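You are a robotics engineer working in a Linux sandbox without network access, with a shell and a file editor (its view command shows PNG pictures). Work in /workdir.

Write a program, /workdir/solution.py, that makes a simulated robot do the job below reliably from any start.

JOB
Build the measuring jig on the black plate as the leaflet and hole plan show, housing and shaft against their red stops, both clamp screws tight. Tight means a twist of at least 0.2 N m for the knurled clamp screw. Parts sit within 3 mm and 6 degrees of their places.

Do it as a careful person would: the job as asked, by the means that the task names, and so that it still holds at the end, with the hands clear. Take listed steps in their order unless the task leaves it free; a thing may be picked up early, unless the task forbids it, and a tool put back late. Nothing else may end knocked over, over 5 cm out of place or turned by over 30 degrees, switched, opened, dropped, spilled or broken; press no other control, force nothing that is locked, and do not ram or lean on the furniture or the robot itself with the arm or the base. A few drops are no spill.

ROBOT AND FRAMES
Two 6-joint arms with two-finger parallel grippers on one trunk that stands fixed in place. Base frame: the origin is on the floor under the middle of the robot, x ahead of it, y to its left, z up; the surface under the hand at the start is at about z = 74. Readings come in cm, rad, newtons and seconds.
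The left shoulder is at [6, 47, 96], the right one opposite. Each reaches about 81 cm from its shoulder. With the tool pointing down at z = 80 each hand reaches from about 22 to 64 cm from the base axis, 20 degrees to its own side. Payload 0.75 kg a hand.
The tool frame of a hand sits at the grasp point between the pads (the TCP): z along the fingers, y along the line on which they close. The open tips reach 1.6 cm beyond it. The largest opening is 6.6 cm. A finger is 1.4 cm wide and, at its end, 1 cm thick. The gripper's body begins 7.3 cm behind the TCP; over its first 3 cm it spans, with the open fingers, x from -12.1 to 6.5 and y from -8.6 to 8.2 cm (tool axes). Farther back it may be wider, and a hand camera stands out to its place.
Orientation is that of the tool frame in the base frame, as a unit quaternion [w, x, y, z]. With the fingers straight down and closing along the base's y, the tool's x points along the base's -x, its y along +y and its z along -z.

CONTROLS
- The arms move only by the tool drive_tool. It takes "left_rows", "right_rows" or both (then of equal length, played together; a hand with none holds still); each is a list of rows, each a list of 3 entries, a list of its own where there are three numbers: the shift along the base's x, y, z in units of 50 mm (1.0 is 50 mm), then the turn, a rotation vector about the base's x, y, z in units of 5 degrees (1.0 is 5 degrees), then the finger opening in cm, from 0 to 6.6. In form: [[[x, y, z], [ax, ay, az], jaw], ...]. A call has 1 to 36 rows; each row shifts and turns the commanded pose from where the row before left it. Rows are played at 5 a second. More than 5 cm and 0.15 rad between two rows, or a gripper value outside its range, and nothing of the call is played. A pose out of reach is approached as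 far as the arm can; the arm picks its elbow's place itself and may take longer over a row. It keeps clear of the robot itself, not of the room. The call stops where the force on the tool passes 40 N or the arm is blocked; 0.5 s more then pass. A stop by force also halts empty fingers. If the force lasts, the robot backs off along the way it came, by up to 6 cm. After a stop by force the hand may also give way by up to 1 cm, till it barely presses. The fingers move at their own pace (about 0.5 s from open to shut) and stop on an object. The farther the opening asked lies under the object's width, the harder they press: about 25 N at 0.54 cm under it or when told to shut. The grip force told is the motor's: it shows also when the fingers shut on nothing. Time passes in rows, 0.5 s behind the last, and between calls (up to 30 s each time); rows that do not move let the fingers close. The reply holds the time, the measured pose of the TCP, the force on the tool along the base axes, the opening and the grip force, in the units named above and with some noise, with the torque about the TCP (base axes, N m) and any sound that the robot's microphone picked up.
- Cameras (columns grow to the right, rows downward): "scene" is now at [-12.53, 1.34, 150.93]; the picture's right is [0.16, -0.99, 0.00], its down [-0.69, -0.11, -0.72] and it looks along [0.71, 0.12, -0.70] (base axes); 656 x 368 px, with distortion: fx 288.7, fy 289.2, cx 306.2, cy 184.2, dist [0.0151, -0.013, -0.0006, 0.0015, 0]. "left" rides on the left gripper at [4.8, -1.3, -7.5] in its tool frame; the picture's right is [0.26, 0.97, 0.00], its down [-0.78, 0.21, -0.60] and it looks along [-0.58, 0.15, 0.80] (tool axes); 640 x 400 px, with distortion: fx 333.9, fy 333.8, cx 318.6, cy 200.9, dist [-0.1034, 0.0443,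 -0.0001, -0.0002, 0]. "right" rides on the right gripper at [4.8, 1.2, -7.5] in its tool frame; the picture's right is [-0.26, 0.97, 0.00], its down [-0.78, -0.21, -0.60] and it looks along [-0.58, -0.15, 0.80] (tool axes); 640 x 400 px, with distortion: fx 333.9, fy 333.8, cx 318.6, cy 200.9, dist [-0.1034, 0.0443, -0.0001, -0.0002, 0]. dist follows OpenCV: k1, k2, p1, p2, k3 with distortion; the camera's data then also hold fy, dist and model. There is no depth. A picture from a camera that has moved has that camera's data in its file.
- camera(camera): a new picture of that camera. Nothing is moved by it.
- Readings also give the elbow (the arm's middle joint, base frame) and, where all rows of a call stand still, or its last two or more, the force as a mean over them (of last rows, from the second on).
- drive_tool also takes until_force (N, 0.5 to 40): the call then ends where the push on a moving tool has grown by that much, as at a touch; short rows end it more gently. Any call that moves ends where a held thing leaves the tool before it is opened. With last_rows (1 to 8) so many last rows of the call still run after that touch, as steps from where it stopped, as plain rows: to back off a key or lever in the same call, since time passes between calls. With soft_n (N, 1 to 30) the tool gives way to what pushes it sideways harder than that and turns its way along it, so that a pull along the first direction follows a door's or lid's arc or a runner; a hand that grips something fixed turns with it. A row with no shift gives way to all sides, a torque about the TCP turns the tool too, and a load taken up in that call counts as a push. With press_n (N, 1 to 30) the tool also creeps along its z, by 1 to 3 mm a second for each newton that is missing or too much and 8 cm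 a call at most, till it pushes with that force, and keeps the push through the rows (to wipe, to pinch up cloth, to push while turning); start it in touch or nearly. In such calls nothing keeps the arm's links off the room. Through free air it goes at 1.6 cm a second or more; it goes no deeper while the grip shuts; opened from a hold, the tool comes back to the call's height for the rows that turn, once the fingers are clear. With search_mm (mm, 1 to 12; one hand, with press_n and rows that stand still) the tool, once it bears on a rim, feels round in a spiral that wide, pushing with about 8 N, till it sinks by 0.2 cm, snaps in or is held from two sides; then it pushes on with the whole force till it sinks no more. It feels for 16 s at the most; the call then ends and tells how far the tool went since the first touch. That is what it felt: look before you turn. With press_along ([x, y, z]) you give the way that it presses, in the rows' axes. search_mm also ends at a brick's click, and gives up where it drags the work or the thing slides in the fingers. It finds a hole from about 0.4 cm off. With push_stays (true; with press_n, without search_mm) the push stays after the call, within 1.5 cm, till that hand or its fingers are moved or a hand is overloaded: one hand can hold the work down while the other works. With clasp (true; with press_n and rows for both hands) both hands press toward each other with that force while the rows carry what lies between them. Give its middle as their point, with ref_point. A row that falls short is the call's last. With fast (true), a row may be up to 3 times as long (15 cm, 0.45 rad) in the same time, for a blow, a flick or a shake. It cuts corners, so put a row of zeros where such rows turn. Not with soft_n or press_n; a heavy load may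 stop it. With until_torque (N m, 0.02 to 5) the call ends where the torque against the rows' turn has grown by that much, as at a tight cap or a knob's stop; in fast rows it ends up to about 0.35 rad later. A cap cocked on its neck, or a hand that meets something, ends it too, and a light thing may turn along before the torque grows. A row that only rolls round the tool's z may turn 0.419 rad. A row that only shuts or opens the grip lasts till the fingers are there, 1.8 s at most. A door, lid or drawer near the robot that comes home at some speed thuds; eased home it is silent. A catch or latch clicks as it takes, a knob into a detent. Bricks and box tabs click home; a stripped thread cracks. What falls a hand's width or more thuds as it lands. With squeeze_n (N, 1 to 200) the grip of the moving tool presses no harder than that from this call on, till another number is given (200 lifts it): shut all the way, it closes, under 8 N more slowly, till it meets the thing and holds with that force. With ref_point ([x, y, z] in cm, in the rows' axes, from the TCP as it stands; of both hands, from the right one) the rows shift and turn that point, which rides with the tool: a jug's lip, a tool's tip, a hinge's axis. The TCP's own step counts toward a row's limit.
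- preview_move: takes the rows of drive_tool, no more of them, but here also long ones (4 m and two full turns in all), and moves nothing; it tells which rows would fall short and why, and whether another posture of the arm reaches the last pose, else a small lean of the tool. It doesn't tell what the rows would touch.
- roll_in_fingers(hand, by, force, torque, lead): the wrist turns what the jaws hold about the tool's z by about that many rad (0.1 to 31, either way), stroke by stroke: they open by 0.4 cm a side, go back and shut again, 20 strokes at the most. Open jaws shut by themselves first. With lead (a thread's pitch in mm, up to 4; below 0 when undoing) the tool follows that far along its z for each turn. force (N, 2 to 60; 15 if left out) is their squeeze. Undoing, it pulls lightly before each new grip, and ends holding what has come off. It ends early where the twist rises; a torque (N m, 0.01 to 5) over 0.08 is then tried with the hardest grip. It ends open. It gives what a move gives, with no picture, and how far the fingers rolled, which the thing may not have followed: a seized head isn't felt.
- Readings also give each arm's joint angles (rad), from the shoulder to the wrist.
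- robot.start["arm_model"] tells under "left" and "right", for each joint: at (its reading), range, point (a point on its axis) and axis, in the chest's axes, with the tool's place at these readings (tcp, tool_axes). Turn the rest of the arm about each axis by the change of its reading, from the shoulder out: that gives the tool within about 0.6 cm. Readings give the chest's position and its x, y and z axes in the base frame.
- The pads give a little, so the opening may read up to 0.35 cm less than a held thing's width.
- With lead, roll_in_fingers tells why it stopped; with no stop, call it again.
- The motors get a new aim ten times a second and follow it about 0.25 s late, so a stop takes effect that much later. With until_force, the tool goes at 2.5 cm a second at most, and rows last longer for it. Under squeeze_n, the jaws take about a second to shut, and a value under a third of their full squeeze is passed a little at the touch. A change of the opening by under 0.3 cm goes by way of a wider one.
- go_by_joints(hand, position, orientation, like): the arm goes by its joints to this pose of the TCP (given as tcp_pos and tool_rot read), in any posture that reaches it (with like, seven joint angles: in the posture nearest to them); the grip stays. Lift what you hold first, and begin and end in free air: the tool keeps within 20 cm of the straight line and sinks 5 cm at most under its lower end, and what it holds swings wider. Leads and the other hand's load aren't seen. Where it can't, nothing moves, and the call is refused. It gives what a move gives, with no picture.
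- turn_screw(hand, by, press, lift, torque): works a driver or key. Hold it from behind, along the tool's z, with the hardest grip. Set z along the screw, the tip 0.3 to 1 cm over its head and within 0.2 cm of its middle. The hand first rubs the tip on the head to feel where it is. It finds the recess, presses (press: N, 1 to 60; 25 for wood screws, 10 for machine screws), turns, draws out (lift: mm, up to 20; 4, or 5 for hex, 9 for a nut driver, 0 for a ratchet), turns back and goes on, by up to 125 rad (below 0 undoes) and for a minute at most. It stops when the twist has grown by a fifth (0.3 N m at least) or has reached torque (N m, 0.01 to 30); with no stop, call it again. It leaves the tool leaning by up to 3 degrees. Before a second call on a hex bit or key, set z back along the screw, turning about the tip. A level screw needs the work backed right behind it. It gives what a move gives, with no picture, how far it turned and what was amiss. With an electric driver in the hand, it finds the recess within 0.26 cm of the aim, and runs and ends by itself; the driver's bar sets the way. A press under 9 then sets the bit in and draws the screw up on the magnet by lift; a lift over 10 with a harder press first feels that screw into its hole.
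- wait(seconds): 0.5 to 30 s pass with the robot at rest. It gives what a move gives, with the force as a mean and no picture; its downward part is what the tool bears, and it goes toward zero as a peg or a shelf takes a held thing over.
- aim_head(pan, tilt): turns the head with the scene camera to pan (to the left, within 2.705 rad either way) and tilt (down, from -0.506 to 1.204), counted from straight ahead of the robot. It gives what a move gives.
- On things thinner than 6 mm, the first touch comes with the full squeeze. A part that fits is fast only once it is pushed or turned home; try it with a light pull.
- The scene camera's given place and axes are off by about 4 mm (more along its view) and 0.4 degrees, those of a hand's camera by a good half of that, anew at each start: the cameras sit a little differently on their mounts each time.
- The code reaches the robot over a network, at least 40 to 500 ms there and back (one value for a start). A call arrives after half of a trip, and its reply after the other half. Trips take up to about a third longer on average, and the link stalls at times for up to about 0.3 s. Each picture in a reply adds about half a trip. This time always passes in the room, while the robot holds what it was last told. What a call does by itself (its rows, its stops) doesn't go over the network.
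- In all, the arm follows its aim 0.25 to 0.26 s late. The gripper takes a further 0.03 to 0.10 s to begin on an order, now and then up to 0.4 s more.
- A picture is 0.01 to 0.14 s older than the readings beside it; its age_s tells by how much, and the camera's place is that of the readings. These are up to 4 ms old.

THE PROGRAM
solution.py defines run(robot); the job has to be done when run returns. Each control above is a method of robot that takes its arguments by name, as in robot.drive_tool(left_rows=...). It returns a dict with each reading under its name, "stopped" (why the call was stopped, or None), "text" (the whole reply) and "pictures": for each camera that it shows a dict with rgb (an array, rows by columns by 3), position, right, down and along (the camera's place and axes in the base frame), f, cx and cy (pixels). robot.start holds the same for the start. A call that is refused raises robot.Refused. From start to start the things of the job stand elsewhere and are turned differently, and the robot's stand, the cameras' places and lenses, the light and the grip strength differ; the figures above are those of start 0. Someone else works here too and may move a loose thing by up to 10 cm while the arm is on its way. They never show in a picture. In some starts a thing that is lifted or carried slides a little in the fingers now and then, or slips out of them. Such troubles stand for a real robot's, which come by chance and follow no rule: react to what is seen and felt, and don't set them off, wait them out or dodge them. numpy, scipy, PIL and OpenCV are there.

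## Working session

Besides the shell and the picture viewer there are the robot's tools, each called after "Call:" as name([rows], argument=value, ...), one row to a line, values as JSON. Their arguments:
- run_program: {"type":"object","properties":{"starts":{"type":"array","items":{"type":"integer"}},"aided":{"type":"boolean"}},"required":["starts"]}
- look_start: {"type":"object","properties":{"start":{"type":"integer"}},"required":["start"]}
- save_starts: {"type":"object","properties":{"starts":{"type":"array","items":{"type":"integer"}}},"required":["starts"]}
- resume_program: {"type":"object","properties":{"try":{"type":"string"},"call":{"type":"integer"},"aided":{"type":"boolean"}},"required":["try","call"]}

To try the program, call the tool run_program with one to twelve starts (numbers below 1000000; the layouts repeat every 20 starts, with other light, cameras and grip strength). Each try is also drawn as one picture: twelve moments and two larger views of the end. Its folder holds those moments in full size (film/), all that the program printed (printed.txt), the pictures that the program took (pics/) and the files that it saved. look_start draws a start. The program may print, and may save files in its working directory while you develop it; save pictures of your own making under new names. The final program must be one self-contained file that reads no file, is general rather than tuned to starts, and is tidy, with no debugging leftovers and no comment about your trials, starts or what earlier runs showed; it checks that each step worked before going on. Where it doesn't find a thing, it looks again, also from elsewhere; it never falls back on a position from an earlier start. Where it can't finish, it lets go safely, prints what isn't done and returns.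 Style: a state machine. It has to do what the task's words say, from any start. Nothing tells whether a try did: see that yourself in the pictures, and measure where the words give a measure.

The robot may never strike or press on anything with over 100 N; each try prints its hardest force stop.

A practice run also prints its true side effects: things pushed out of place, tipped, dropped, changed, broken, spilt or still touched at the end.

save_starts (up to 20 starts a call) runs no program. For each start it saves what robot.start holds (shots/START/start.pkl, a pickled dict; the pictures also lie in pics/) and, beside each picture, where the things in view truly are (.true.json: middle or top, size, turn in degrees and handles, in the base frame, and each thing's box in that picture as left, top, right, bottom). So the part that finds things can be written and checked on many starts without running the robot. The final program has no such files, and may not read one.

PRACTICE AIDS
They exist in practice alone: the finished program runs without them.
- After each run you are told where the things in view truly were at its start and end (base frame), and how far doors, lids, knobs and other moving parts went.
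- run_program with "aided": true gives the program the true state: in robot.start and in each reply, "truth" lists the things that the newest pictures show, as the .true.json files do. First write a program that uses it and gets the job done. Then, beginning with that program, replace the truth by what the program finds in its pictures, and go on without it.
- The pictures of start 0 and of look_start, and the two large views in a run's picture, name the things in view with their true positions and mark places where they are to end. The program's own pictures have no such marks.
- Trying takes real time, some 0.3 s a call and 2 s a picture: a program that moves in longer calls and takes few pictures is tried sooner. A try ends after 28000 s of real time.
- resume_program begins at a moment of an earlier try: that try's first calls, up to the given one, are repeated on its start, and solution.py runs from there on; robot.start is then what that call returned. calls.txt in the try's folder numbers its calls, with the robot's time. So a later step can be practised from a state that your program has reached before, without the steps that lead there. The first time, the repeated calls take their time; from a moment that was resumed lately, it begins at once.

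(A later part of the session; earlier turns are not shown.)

```bash
cd /workdir && ls -la . src runs && wc -l src/*.py
```

```text
.:
total 195680
drwxr-xr-x  9 agent agent      4096 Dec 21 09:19 .
drwxr-xr-x 22 root  root       4096 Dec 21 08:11 ..
-rw-r--r--  1 agent agent  41852711 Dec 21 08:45 C1.pkl
-rw-r--r--  1 agent agent  26316238 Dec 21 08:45 C5.pkl
-rw-r--r--  1 agent agent  21656208 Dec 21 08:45 C6.pkl
-rw-r--r--  1 agent agent       696 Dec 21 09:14 a.txt
-rwxr-xr-x  1 agent agent       150 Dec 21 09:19 build.sh
-rw-r--r--  1 agent agent      2726 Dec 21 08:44 calib.py
-rw-r--r--  1 agent agent      1643 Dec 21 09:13 dv.py
-rw-r--r--  1 agent agent      1346 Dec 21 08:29 kin.py
drwxr-xr-x  2 agent agent      4096 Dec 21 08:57 old
-rw-r--r--  1 agent agent 109945762 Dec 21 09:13 old5.pkl
-rw-r--r--  1 agent agent      1140 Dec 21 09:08 old5.py
drwxr-xr-x  2 agent agent      4096 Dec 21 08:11 pics
-rw-r--r--  1 agent agent      1726 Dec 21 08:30 pl0.py
-rw-r--r--  1 agent agent      3454 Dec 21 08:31 pl1.py
drwxr-xr-x 17 agent agent      4096 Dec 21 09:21 runs
drwxr-xr-x 22 agent agent      4096 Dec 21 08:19 shots
-rw-r--r--  1 agent agent      1557 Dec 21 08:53 show.py
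-rw-r--r--  1 agent agent    452948 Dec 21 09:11 sight.pkl
-rw-r--r--  1 agent agent     42857 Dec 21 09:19 solution.py
drwxr-xr-x  2 agent agent      4096 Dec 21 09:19 src
drwxr-xr-x  3 agent agent      4096 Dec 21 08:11 start0
-rw-r--r--  1 agent agent      1460 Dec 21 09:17 t.py
-rw-r--r--  1 agent agent      2727 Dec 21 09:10 t2.py
-rw-r--r--  1 agent agent      4790 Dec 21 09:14 tune.py
drwxr-xr-x  2 agent agent      4096 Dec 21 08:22 v

runs:
total 68
drwxr-xr-x 17 agent agent 4096 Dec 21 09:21 .
drwxr-xr-x  9 agent agent 4096 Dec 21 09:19 ..
drwxr-xr-x  3 agent agent 4096 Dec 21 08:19 002_start1
drwxr-xr-x  4 agent agent 4096 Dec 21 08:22 003_start0
drwxr-xr-x  4 agent agent 4096 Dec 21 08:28 004_start0
drwxr-xr-x  4 agent agent 4096 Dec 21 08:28 004_start15
drwxr-xr-x  4 agent agent 4096 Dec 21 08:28 004_start20
drwxr-xr-x  4 agent agent 4096 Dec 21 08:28 004_start40
drwxr-xr-x  4 agent agent 4096 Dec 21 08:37 005_start0
drwxr-xr-x  4 agent agent 4096 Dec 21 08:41 005_start1
drwxr-xr-x  4 agent agent 4096 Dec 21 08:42 005_start15
drwxr-xr-x  4 agent agent 4096 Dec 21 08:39 005_start5
drwxr-xr-x  4 agent agent 4096 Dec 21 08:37 005_start6
drwxr-xr-x  4 agent agent 4096 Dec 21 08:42 005_start8
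drwxr-xr-x  4 agent agent 4096 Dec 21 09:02 006_start0
drwxr-xr-x  4 agent agent 4096 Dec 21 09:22 007_start0
drwxr-xr-x  4 agent agent 4096 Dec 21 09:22 007_start1

src:
total 80
drwxr-xr-x 2 agent agent 4096 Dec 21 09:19 .
drwxr-xr-x 9 agent agent 4096 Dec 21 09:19 ..
-rw-r--r-- 1 agent agent  618 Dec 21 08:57 dev_log.py
-rw-r--r-- 1 agent agent 5350 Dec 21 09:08 s10_geometry.py
-rw-r--r-- 1 agent agent 6699 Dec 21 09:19 s15_shapes.py
-rw-r--r-- 1 agent agent 8544 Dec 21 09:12 s20_arm.py
-rw-r--r-- 1 agent agent 9070 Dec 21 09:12 s30_view.py
-rw-r--r-- 1 agent agent 6436 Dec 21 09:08 s35_fit.py
-rw-r--r-- 1 agent agent 1960 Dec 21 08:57 x6.py
-rw-r--r-- 1 agent agent 1833 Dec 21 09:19 x7.py
-rw-r--r-- 1 agent agent 2253 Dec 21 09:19 x78.py
-rw-r--r-- 1 agent agent  337 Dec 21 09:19 x8.py
-rw-r--r-- 1 agent agent 3887 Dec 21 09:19 x_common.py
   17 src/dev_log.py
  141 src/s10_geometry.py
  122 src/s15_shapes.py
  168 src/s20_arm.py
  180 src/s30_view.py
  115 src/s35_fit.py
   33 src/x6.py
   21 src/x7.py
   28 src/x78.py
    6 src/x8.py
   55 src/x_common.py
  886 total
```

```bash
cd /workdir && cat src/s10_geometry.py src/s15_shapes.py src/s20_arm.py
```

```text
"""Builds the measuring jig on the hole plate with two soft arms and three cameras.

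Lengths are in cm and angles in rad. Poses are 4x4 matrices, often stacked along leading axes.
The world frame is the plate's: origin in the middle of its top face, x away from the robot,
y to the left and z up.
"""
import heapq
import itertools

import cv2
import numpy as np
from scipy.optimize import least_squares
from scipy.spatial import ConvexHull
from scipy.spatial.transform import Rotation

X, Y, Z = 0, 1, 2
DEG = np.pi / 180


# ---------------------------------------------------------------------------------------------
# Geometry
# ---------------------------------------------------------------------------------------------

def turn(axis, angle):
    """Pose(s) that turn about one coordinate axis."""
    angle = np.asarray(angle, float)
    i, j = (axis + 1) % 3, (axis + 2) % 3
    out = np.zeros(angle.shape + (4, 4))
    out[..., axis, axis] = out[..., 3, 3] = 1
    out[..., i, i] = out[..., j, j] = np.cos(angle)
    out[..., j, i] = np.sin(angle)
    out[..., i, j] = -np.sin(angle)
    return out


def shift(x=0.0, y=0.0, z=0.0):
    """Pose(s) that only shift."""
    offset = np.stack(np.broadcast_arrays(x, y, z), -1)
    out = np.tile(np.eye(4), offset.shape[:-1] + (1, 1))
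    out[..., :3, 3] = offset
    return out


def pose_from(rotation, position):
    out = shift(*position)
    out[:3, :3] = rotation
    return out


def place(pose):
    return pose[..., :3, 3]


def inverse(pose):
    out = np.zeros_like(pose)
    out[..., :3, :3] = np.swapaxes(pose[..., :3, :3], -1, -2)
    out[..., :3, 3] = -(out[..., :3, :3] @ pose[..., :3, 3:])[..., 0]
    out[..., 3, 3] = 1
    return out


def apply(pose, points):
    """Points (n, 3) carried by the pose(s)."""
    return points @ np.swapaxes(pose[..., :3, :3], -1, -2) + pose[..., None, :3, 3]


def nudged(pose, step):
    """The pose shifted by step[:3] and turned about its own origin by step[3:], in outer axes."""
    rotation = Rotation.from_rotvec(step[3:]).as_matrix()
    return pose_from(rotation @ pose[:3, :3], place(pose) + step[:3])


def gap(start, end):
    """The step for which nudged(start, step) is end."""
    rotation = end[..., :3, :3] @ np.swapaxes(start[..., :3, :3], -1, -2)
    return np.concatenate([place(end) - place(start), Rotation.from_matrix(rotation).as_rotvec()], -1)


def length(vectors):
    return np.sqrt((vectors * vectors).sum(-1))


def unit(vectors):
    return vectors / np.maximum(length(vectors), 1e-9)[..., None]


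def grid(*axes):
    """All combinations of the given values, one to a row."""
    return np.stack(np.meshgrid(*axes, indexing='ij'), -1).reshape(-1, len(axes)).astype(float)


# ---------------------------------------------------------------------------------------------
# Kinematics, in the frame of a shoulder. Joints: waist, upper arm from the vertical, bend of
# the elbow, roll of the forearm, pitch of the wrist, spin of the hand.
# ---------------------------------------------------------------------------------------------

UPPER_ARM, FOREARM, HAND = 30.594, 30.0, 19.97
ELBOW_CRANK = 0.1974
JOINT_LOW = np.array([-2.2, -1.2, 0.25, -2.0, 0.25, -2.98])
JOINT_HIGH = np.array([2.2, 1.38, 2.7, 2.0, 2.13, 2.98])
FLANGE = turn(Y, np.pi / 2)


def links(joints):
    """Poses of elbow, wrist and tool."""
    waist, upper, bend, roll, pitch, spin = np.moveaxis(joints, -1, 0)
    elbow = turn(Z, waist) @ turn(Y, upper) @ shift(z=UPPER_ARM) @ turn(Y, bend - np.pi / 2)
    wrist = elbow @ shift(x=FOREARM) @ turn(X, roll)
    return elbow, wrist, wrist @ turn(Y, pitch) @ turn(X, spin) @ FLANGE @ shift(z=HAND)


def forward(joints):
    return links(joints)[2]


def backward(tool):
    """Joints for the tool pose(s); beyond the reach the elbow comes out straight."""
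    wrist = place(tool) - HAND * tool[..., :3, Z]
    waist = np.arctan2(wrist[..., Y], wrist[..., X])
    span = np.clip(length(wrist), 1.0, UPPER_ARM + FOREARM)
    bend = np.arccos(np.clip((span ** 2 - UPPER_ARM ** 2 - FOREARM ** 2) / (2 * UPPER_ARM * FOREARM), -1, 1))
    upper = (np.arctan2(length(wrist[..., :2]), wrist[..., Z])
             - np.arctan2(FOREARM * np.sin(bend), UPPER_ARM + FOREARM * np.cos(bend)))
    rest = turn(Y, np.pi / 2 - upper - bend) @ turn(Z, -waist) @ tool @ FLANGE.T
    return np.stack([waist, upper, bend, np.arctan2(rest[..., 1, 0], -rest[..., 2, 0]),
                     np.arccos(np.clip(rest[..., 0, 0], -1, 1)), np.arctan2(rest[..., 0, 1], rest[..., 0, 2])], -1)


def weight_torques(joints, load=0.0):
    """Rough torque (N m) of the arm's weight and of a load (kg) about each joint."""
    elbow, wrist, tool = links(joints)
    torques = np.zeros(np.shape(joints))
    weights = [(place(elbow) / 2, 0.8, 1), ((place(elbow) + place(wrist)) / 2, 0.75, 2),
               ((place(wrist) + place(tool)) / 2, 0.8, 4), (place(tool), load, 4)]
    axes = [(1, elbow[..., :3, Y], 0.0), (2, elbow[..., :3, Y], place(elbow)),
            (3, wrist[..., :3, X], place(wrist)), (4, wrist[..., :3, Y], place(wrist))]
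    for (centre, mass, last), (joint, axis, pivot) in itertools.product(weights, axes):
        if joint <= last:
            lever = centre - pivot
            torques[..., joint] += 0.0981 * mass * (lever[..., X] * axis[..., Y] - lever[..., Y] * axis[..., X])
    return torques


# ---------------------------------------------------------------------------------------------
# Shapes, each a union of convex pieces
# ---------------------------------------------------------------------------------------------

def circle(radius, z=0.0, x=0.0, y=0.0, count=24):
    angles = (np.arange(count) + 0.5) * 2 * np.pi / count
    return np.c_[x + radius * np.cos(angles), y + radius * np.sin(angles), np.full(count, z)]


def lathe(*profile):
    """Corners of a turned piece, given as (radius, z) pairs."""
    return np.vstack([circle(radius, z) for radius, z in profile])


def rod(radius, bottom, top):
    return lathe((radius, bottom), (radius, top))


def sphere(radius, z):
    heights = np.linspace(-1, 1, 202)[1:-1]
    angles, widths = np.arange(200) * np.pi * (3 - 5 ** 0.5), np.sqrt(1 - heights ** 2)
    return np.c_[widths * np.cos(angles), widths * np.sin(angles), heights] * radius * 1.012 + [0, 0, z]


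def prism(outline, axis, low, high):
    return np.vstack([np.insert(np.array(outline, float), axis, end, axis=1) for end in (low, high)])


class Shape:
    """`marks` are (radius, z, x, y, facing) of the rims of holes, which show but are no obstacle."""

    def __init__(self, pieces, marks=(), spacing=0.25):
        self.corners = np.vstack(pieces)
        self.centre = (self.corners.min(0) + self.corners.max(0)) / 2
        self.radius = length(self.corners - self.centre).max()
        hulls = [ConvexHull(piece) for piece in pieces]
        self.planes = [np.unique(hull.equations.round(6), axis=0) for hull in hulls]
        rows = []
        for hull, own in zip(hulls, self.planes):
            found = np.vstack([self.along_edge(*hull.points[np.delete(hull.simplices[face], k)],
                                               *hull.equations[[face, other], :3], spacing)
                               for (face, k), other in np.ndenumerate(hull.neighbors)
                               if face < other and hull.equations[face, :3] @ hull.equations[other, :3] < 0.9999])
            for planes in self.planes:
                if planes is not own:
                    found = found[(found[:, :3] @ planes[:, :3].T + planes[:, 3]).max(1) > 0.01]
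            rows.append(found)
        self.skin = np.vstack([self.corners] + [found[:, :3] for found in rows])
        self.skin = self.skin[np.unique((self.skin / spacing).round(), axis=0, return_index=True)[1]]
        for radius, z, x, y, facing in marks:
            rim = circle(radius, z, x, y, 16)
            rows += [self.along_edge(a, b, [0, 0, facing], [0, 0, facing], spacing) for a, b in zip(rim, np.roll(rim, 1, 0))]
        rows = np.vstack(rows)
        self.points, self.tangents, self.first, self.second = np.split(rows[:, :12], 4, axis=1)
        self.lengths = rows[:, 12]
        bend = (self.first * self.second).sum(1)
        self.sharp = (bend < 0.82) | (bend > 0.99999)

    @staticmethod
    def along_edge(start, end, first, second, spacing):
        count = int(length(end - start) / spacing) + 1
        points = start + (np.arange(count)[:, None] + 0.5) / count * (end - start)
        return np.c_[points, np.tile(np.r_[unit(end - start), first, second, length(end - start) / count], (count, 1))]

    def distance(self, points):
        """Distance to the shape, negative inside; a little short off its corners."""
        return np.min([(points @ planes[:, :3].T + planes[:, 3]).max(-1) for planes in self.planes], axis=0)

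    def entry(self, eye, rays, grow=0.0):
        """How far along each ray the shape, grown by a margin, begins; infinite for a miss."""
        nearest = np.full(len(rays), np.inf)
        for planes in self.planes:
            slope = rays @ planes[:, :3].T
            slope[np.abs(slope) < 1e-9] = 1e-9
            crossing = (grow - planes[:, :3] @ eye - planes[:, 3]) / slope
            enters = np.where(slope < 0, crossing, 0).max(1)
            leaves = np.where(slope > 0, crossing, np.inf).min(1)
            nearest = np.where(enters < leaves, np.minimum(nearest, enters), nearest)
        return nearest

    def edges(self, eye):
        """Indices of the edge points that show from here, the directions across them, and which of
        them lie on the outline, where that direction points outward."""
        sight = self.points - eye
        first, second = (sight * self.first).sum(1) < 0, (sight * self.second).sum(1) < 0
        index = np.nonzero((first != second) | (first & self.sharp))[0]
        index = index[self.entry(eye, sight[index], -0.015) > 1 - 0.03 / length(sight[index])]
        across = unit(np.cross(self.tangents[index], sight[index]))
        across *= np.where((across * (self.first + self.second)[index]).sum(1) < 0, -1, 1)[:, None]
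        return index, across, np.isinf(self.entry(eye, sight[index] + 0.06 * across))


def box(half_x, half_y, bottom, top):
    return grid([-half_x, half_x], [-half_y, half_y], [bottom, top])


# Parts that go into a hole have their origin where the spigot begins, and z up.
SPIGOT = lathe((0.32, -1.2), (0.39, -1.05), (0.39, 0))
REST = Shape([SPIGOT, rod(0.9, 0, 1.98)])
STOP = Shape([SPIGOT, lathe((0.59, 0), (0.59, 4.25), (0.42, 4.42))])
HEEL = Shape([SPIGOT, rod(0.79, 0, 3.19), lathe((0.3, 3.19), (0.3, 3.68), (0.2, 3.8))])
BALL = Shape([SPIGOT, lathe((0.9, 0), (0.9, 1.4), (0.29, 1.8)), rod(0.29, 1.8, 3.6), sphere(1.0, 4.42)])
VEE = Shape([SPIGOT] + [prism([(0, 0), (side * 1.4, 0), (side * 1.4, 3.0), (side * 1.13, 3.0), (0, 1.87)], Y, -0.7, 0.7)
                        for side in (-1, 1)])
HOUSING = Shape([grid([-4.1, 6.7], [-4.2, 2.4], [0, 1.2]), rod(1.75, 1.2, 2.8)], [(1.07, 2.8, 0, 0, 1)], 0.4)
SHAFT = Shape([rod(0.8, -5.03, 5.03), rod(1.2, -1.3, 1.3)], spacing=0.35)
STRAP = Shape([prism([(x, side * y) for x, y in ((-3.8, 0.6), (-2.65, 0.9), (3.8, 0.9)) for side in (-1, 1)], Z, 0, 1)],
              [(radius, z, x, 0, 2 * z - 1) for radius, x in ((0.45, 0), (0.35, 3)) for z in (0, 1)], 0.3)
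SCREW = Shape([rod(0.34, -4.95, 0), rod(0.8, 0, 0.9), rod(1.3, 0.9, 2.1)])

# The finger on the tool's +y side with the gripper shut, and the rest of the hand.
FINGER_PIECES = [np.vstack([grid([-0.25, 0.75], [0.03, 0.28], [1.8]), grid([-2.6, 2.35], [0.6, 3.0], [-5.3]),
                            grid([-2.9, 2.65], [1.2], [-5.3])]),
                 np.vstack([grid([-2.3, 2.2], [0.8, 2.7], [-4.2]), grid([-2.9, 2.85], [0.6, 3.0], [-5.3]),
                            grid([-2.4, 2.4], [0.6, 4.0], [-7.3])])]
FINGERS = {side: Shape([piece * [1, side, 1] for piece in FINGER_PIECES], spacing=0.5) for side in (-1, 1)}


def finger_bodies(tool, opening):
    return [(shape, tool @ shift(y=side * opening / 2)) for side, shape in FINGERS.items()]


# ---------------------------------------------------------------------------------------------
# One arm: its calibrated model and a controller that allows for the friction in its joints
# ---------------------------------------------------------------------------------------------

FULL_OPENING = 6.6
READ_JOINTS = [0, 1, 3, 4, 5, 6]
SAGGING_JOINTS = [1, 2, 3, 4]
OFFSETS, LENS, SAG, FOOT = slice(0, 6), slice(6, 12), slice(12, 16), slice(16, 22)
ERROR_SPREAD = np.repeat([0.04, 0.18, 0.004, 0.002, 0.35, 0.005], [6, 3, 3, 4, 3, 3])
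EASY_JOINTS = [0, 3, 4, 5]
LAG_RANGE = np.array([0.006, 0.03, 0.02, 0.008, 0.008, 0.008])


class Setback(Exception):
    """A step did not work; the state machine looks again and tries anew."""


def camera_pose(picture):
    """Where the robot says that the camera of this picture is, in the base frame."""
    axes = np.array([picture['right'], picture['down'], picture['along']]).T
    return pose_from(Rotation.from_matrix(axes).as_matrix(), picture['position'])


class Arm:
    """`errors` holds how far the joints' readings, the camera's mount and the arm's foot are off,
    and how much the links sag. `trim` is what the latest sight of the plate added to the joints."""

    def __init__(self, robot, side):
        self.robot, self.side = robot, side
        chest = np.array(robot.start['chest position'])
        self.shoulder = shift(*(chest + robot.start['arm_model'][side]['point'][1]))
        self.mount = inverse(self.read_tool(robot.start)) @ camera_pose(robot.start['pictures'][side])
        self.base = np.eye(4)
        self.errors, self.trim = np.zeros(len(ERROR_SPREAD)), np.zeros(6)
        self.load, self.jaw = 0.0, FULL_OPENING
        self.lag_learnt = np.zeros((2, 6))
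        self.take(robot.start)
        self.aim, self.aim_known = self.joints.copy(), False

    def read_tool(self, reply):
        w, x, y, z = reply[self.side + '_tool_rot']
        return pose_from(Rotation.from_quat([x, y, z, w]).as_matrix(), reply[self.side + '_tcp_pos'])

    def take(self, reply):
        self.reply = reply
        self.joints = backward(inverse(self.shoulder) @ self.read_tool(reply))
        self.opening = reply[self.side + '_opening']

    def bending(self, joints, errors, load):
        angles = np.zeros(np.shape(joints)) + errors[OFFSETS]
        angles[..., SAGGING_JOINTS] += errors[SAG] * weight_torques(joints, load)[..., SAGGING_JOINTS]
        return angles

    def foot(self, base, errors):
        return nudged(base @ self.shoulder, errors[FOOT])

    def tool(self, joints=None):
        """True pose of the tool in the world at these readings."""
        joints = self.joints if joints is None else joints
        return self.foot(self.base, self.errors) @ forward(joints + self.trim + self.bending(joints, self.errors, self.load))

    def joints_for(self, tool):
        """The readings at which the tool truly has this pose."""
        true = backward(inverse(self.foot(self.base, self.errors)) @ tool)
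        joints = true - self.trim - self.bending(true - self.errors[OFFSETS], self.errors, self.load)
        joints[..., 2] = np.where(true[..., 2] > 0, joints[..., 2], 0.0)
        return joints

    def lens(self, errors=None):
        """True pose of the camera in the tool frame."""
        return nudged(self.mount, (self.errors if errors is None else errors)[LENS])

    def lag(self, joints, way):
        """How far the command must lie from the joints for them to slide the given way (-1 or 1)."""
        torque = weight_torques(joints, self.load)
        middle = torque * [0, -2.65, -1.6, 0, -1.0, 0] + [0, -6, 0, 0, 0, 0]
        half = np.abs(torque) * [0, 1.45, 2.3, 0, 1.0, 0] + [2, 8.5, 1, 2.5, 2.5, 2.5]
        return (middle + way * half) / 1000 + np.where(way > 0, self.lag_learnt[1], self.lag_learnt[0])

    def play(self, aims, jaws=None, **options):
        """Send the command through these joint angles, one to a row unless that is too long a step.
        Returns whether all rows were played."""
        jaws = np.full(len(aims), self.jaw) if jaws is None else jaws
        rows = []
        for aim, jaw in zip(aims, jaws):
            step = gap(forward(self.aim), forward(aim))
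            count = int(max(length(step[:3]) / 4.5, length(step[3:]) / 0.14)) + 1
            poses = forward(np.linspace(self.aim, aim, count + 1))
            rows += [[(s[:3] / 5).tolist(), (s[3:] / DEG / 5).tolist(), float(jaw)] for s in gap(poses[:-1], poses[1:])]
            self.aim = aim
        self.jaw = float(jaws[-1])
        for first in range(0, len(rows), 36):
            self.take(self.robot.drive_tool(**{self.side + '_rows': rows[first:first + 36]}, **options))
            if self.reply['stopped'] or any('out of reach' in key or 'fall' in key for key in self.reply):
                self.lose_aim()
                return False
        return True

    def lose_aim(self):
        self.aim = self.joints + (self.lag(self.joints, -1) + self.lag(self.joints, 1)) / 2
        self.aim_known = False

    def find_aim(self):
        """In free air: set the command to a known pose close to where the hand is."""
        joints = np.clip(self.joints + self.lag(self.joints, -1), JOINT_LOW, JOINT_HIGH)
        tool = self.shoulder @ forward(joints)
        x, y, z, w = Rotation.from_matrix(tool[:3, :3]).as_quat()
        self.take(self.robot.go_by_joints(hand=self.side, position=place(tool).tolist(), orientation=[w, x, y, z],
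                                          like=self.reply[self.side + '_joint angles']))
        self.aim, self.aim_known = joints, True

    def follow(self, path, learn=True, **options):
        """Lead the joints through these readings. Each joint's slack is taken up before it turns."""
        before = self.joints
        path = np.vstack([before, path])
        lag = np.clip(self.aim - before, self.lag(before, -1), self.lag(before, 1))
        aims, way = [], np.zeros(6)
        for k in range(1, len(path)):
            ahead = path[min(k + 2, len(path) - 1)] - path[k - 1]
            way = np.where(np.abs(ahead) > 0.0006, np.sign(ahead), way)
            lag = np.where(way != 0, self.lag(path[k], way), lag)
            if k == 1 and len(path) > 2:
                aims.append(before + lag)
            aims.append(path[k] + lag)
        if not self.play(aims + aims[-1:], **options):
            return False
        if learn:
            miss = np.clip(path[-1] - self.joints, -0.01, 0.01) * [0.5, 0.8, 0.7, 0.4, 0.4, 0.4]
            self.lag_learnt += np.array([way < 0, way > 0]) * miss
            self.lag_learnt = np.clip(self.lag_learnt, -LAG_RANGE, LAG_RANGE)
        return True

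    def line(self, goal, pace=0.6):
        """Readings along the straight way from the tool's pose to the goal, `pace` cm to a row."""
        start = self.tool()
        step = gap(start, goal)
        count = int(max(length(step[:3]) / pace, length(step[3:]) / 0.1)) + 1
        return self.joints_for(np.array([nudged(start, step * k / count) for k in range(1, count + 1)]))

    def slide(self, goal, pace=0.6, **options):
        path = self.line(goal, pace)
        if (path[:, 2] < 0.15).any() or (np.abs(path[:, 5]) > 3.04).any():
            raise Setback('a move would leave the reach of the arm')
        if not self.follow(path, **options):
            raise Setback('the %s arm was stopped: %s' % (self.side, self.reply['stopped'] or 'out of reach'))

    def settle(self, goal, point=np.eye(4), across=0.06, height=0.15, tries=6):
        """Correct until `point` (in the tool frame) is where the goal puts it. Returns the miss."""
        for _ in range(tries):
            now = self.tool() @ point
            miss = gap(now, goal @ point)
            if abs(miss[Z]) > height or length(miss[3:]) > 1.2 * DEG:
                self.follow([self.joints_for(goal)])
            elif length(miss[:2]) > across:
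                rates = gap(now, self.tool(self.joints + 0.001 * np.eye(6)[EASY_JOINTS]) @ point) / 0.001
                weights = np.array([30, 30, 4, 30, 30, 30])
                system = np.vstack([rates.T * weights[:, None], 40 * np.eye(4)])
                joints = self.joints.copy()
                joints[EASY_JOINTS] += np.linalg.lstsq(system, np.r_[miss * weights, np.zeros(4)], rcond=None)[0]
                self.follow([joints])
            else:
                break
        return gap(self.tool() @ point, goal @ point)

    def set_jaw(self, opening, rows=3, **options):
        self.play([self.aim] * rows, np.full(rows, opening), **options)
```

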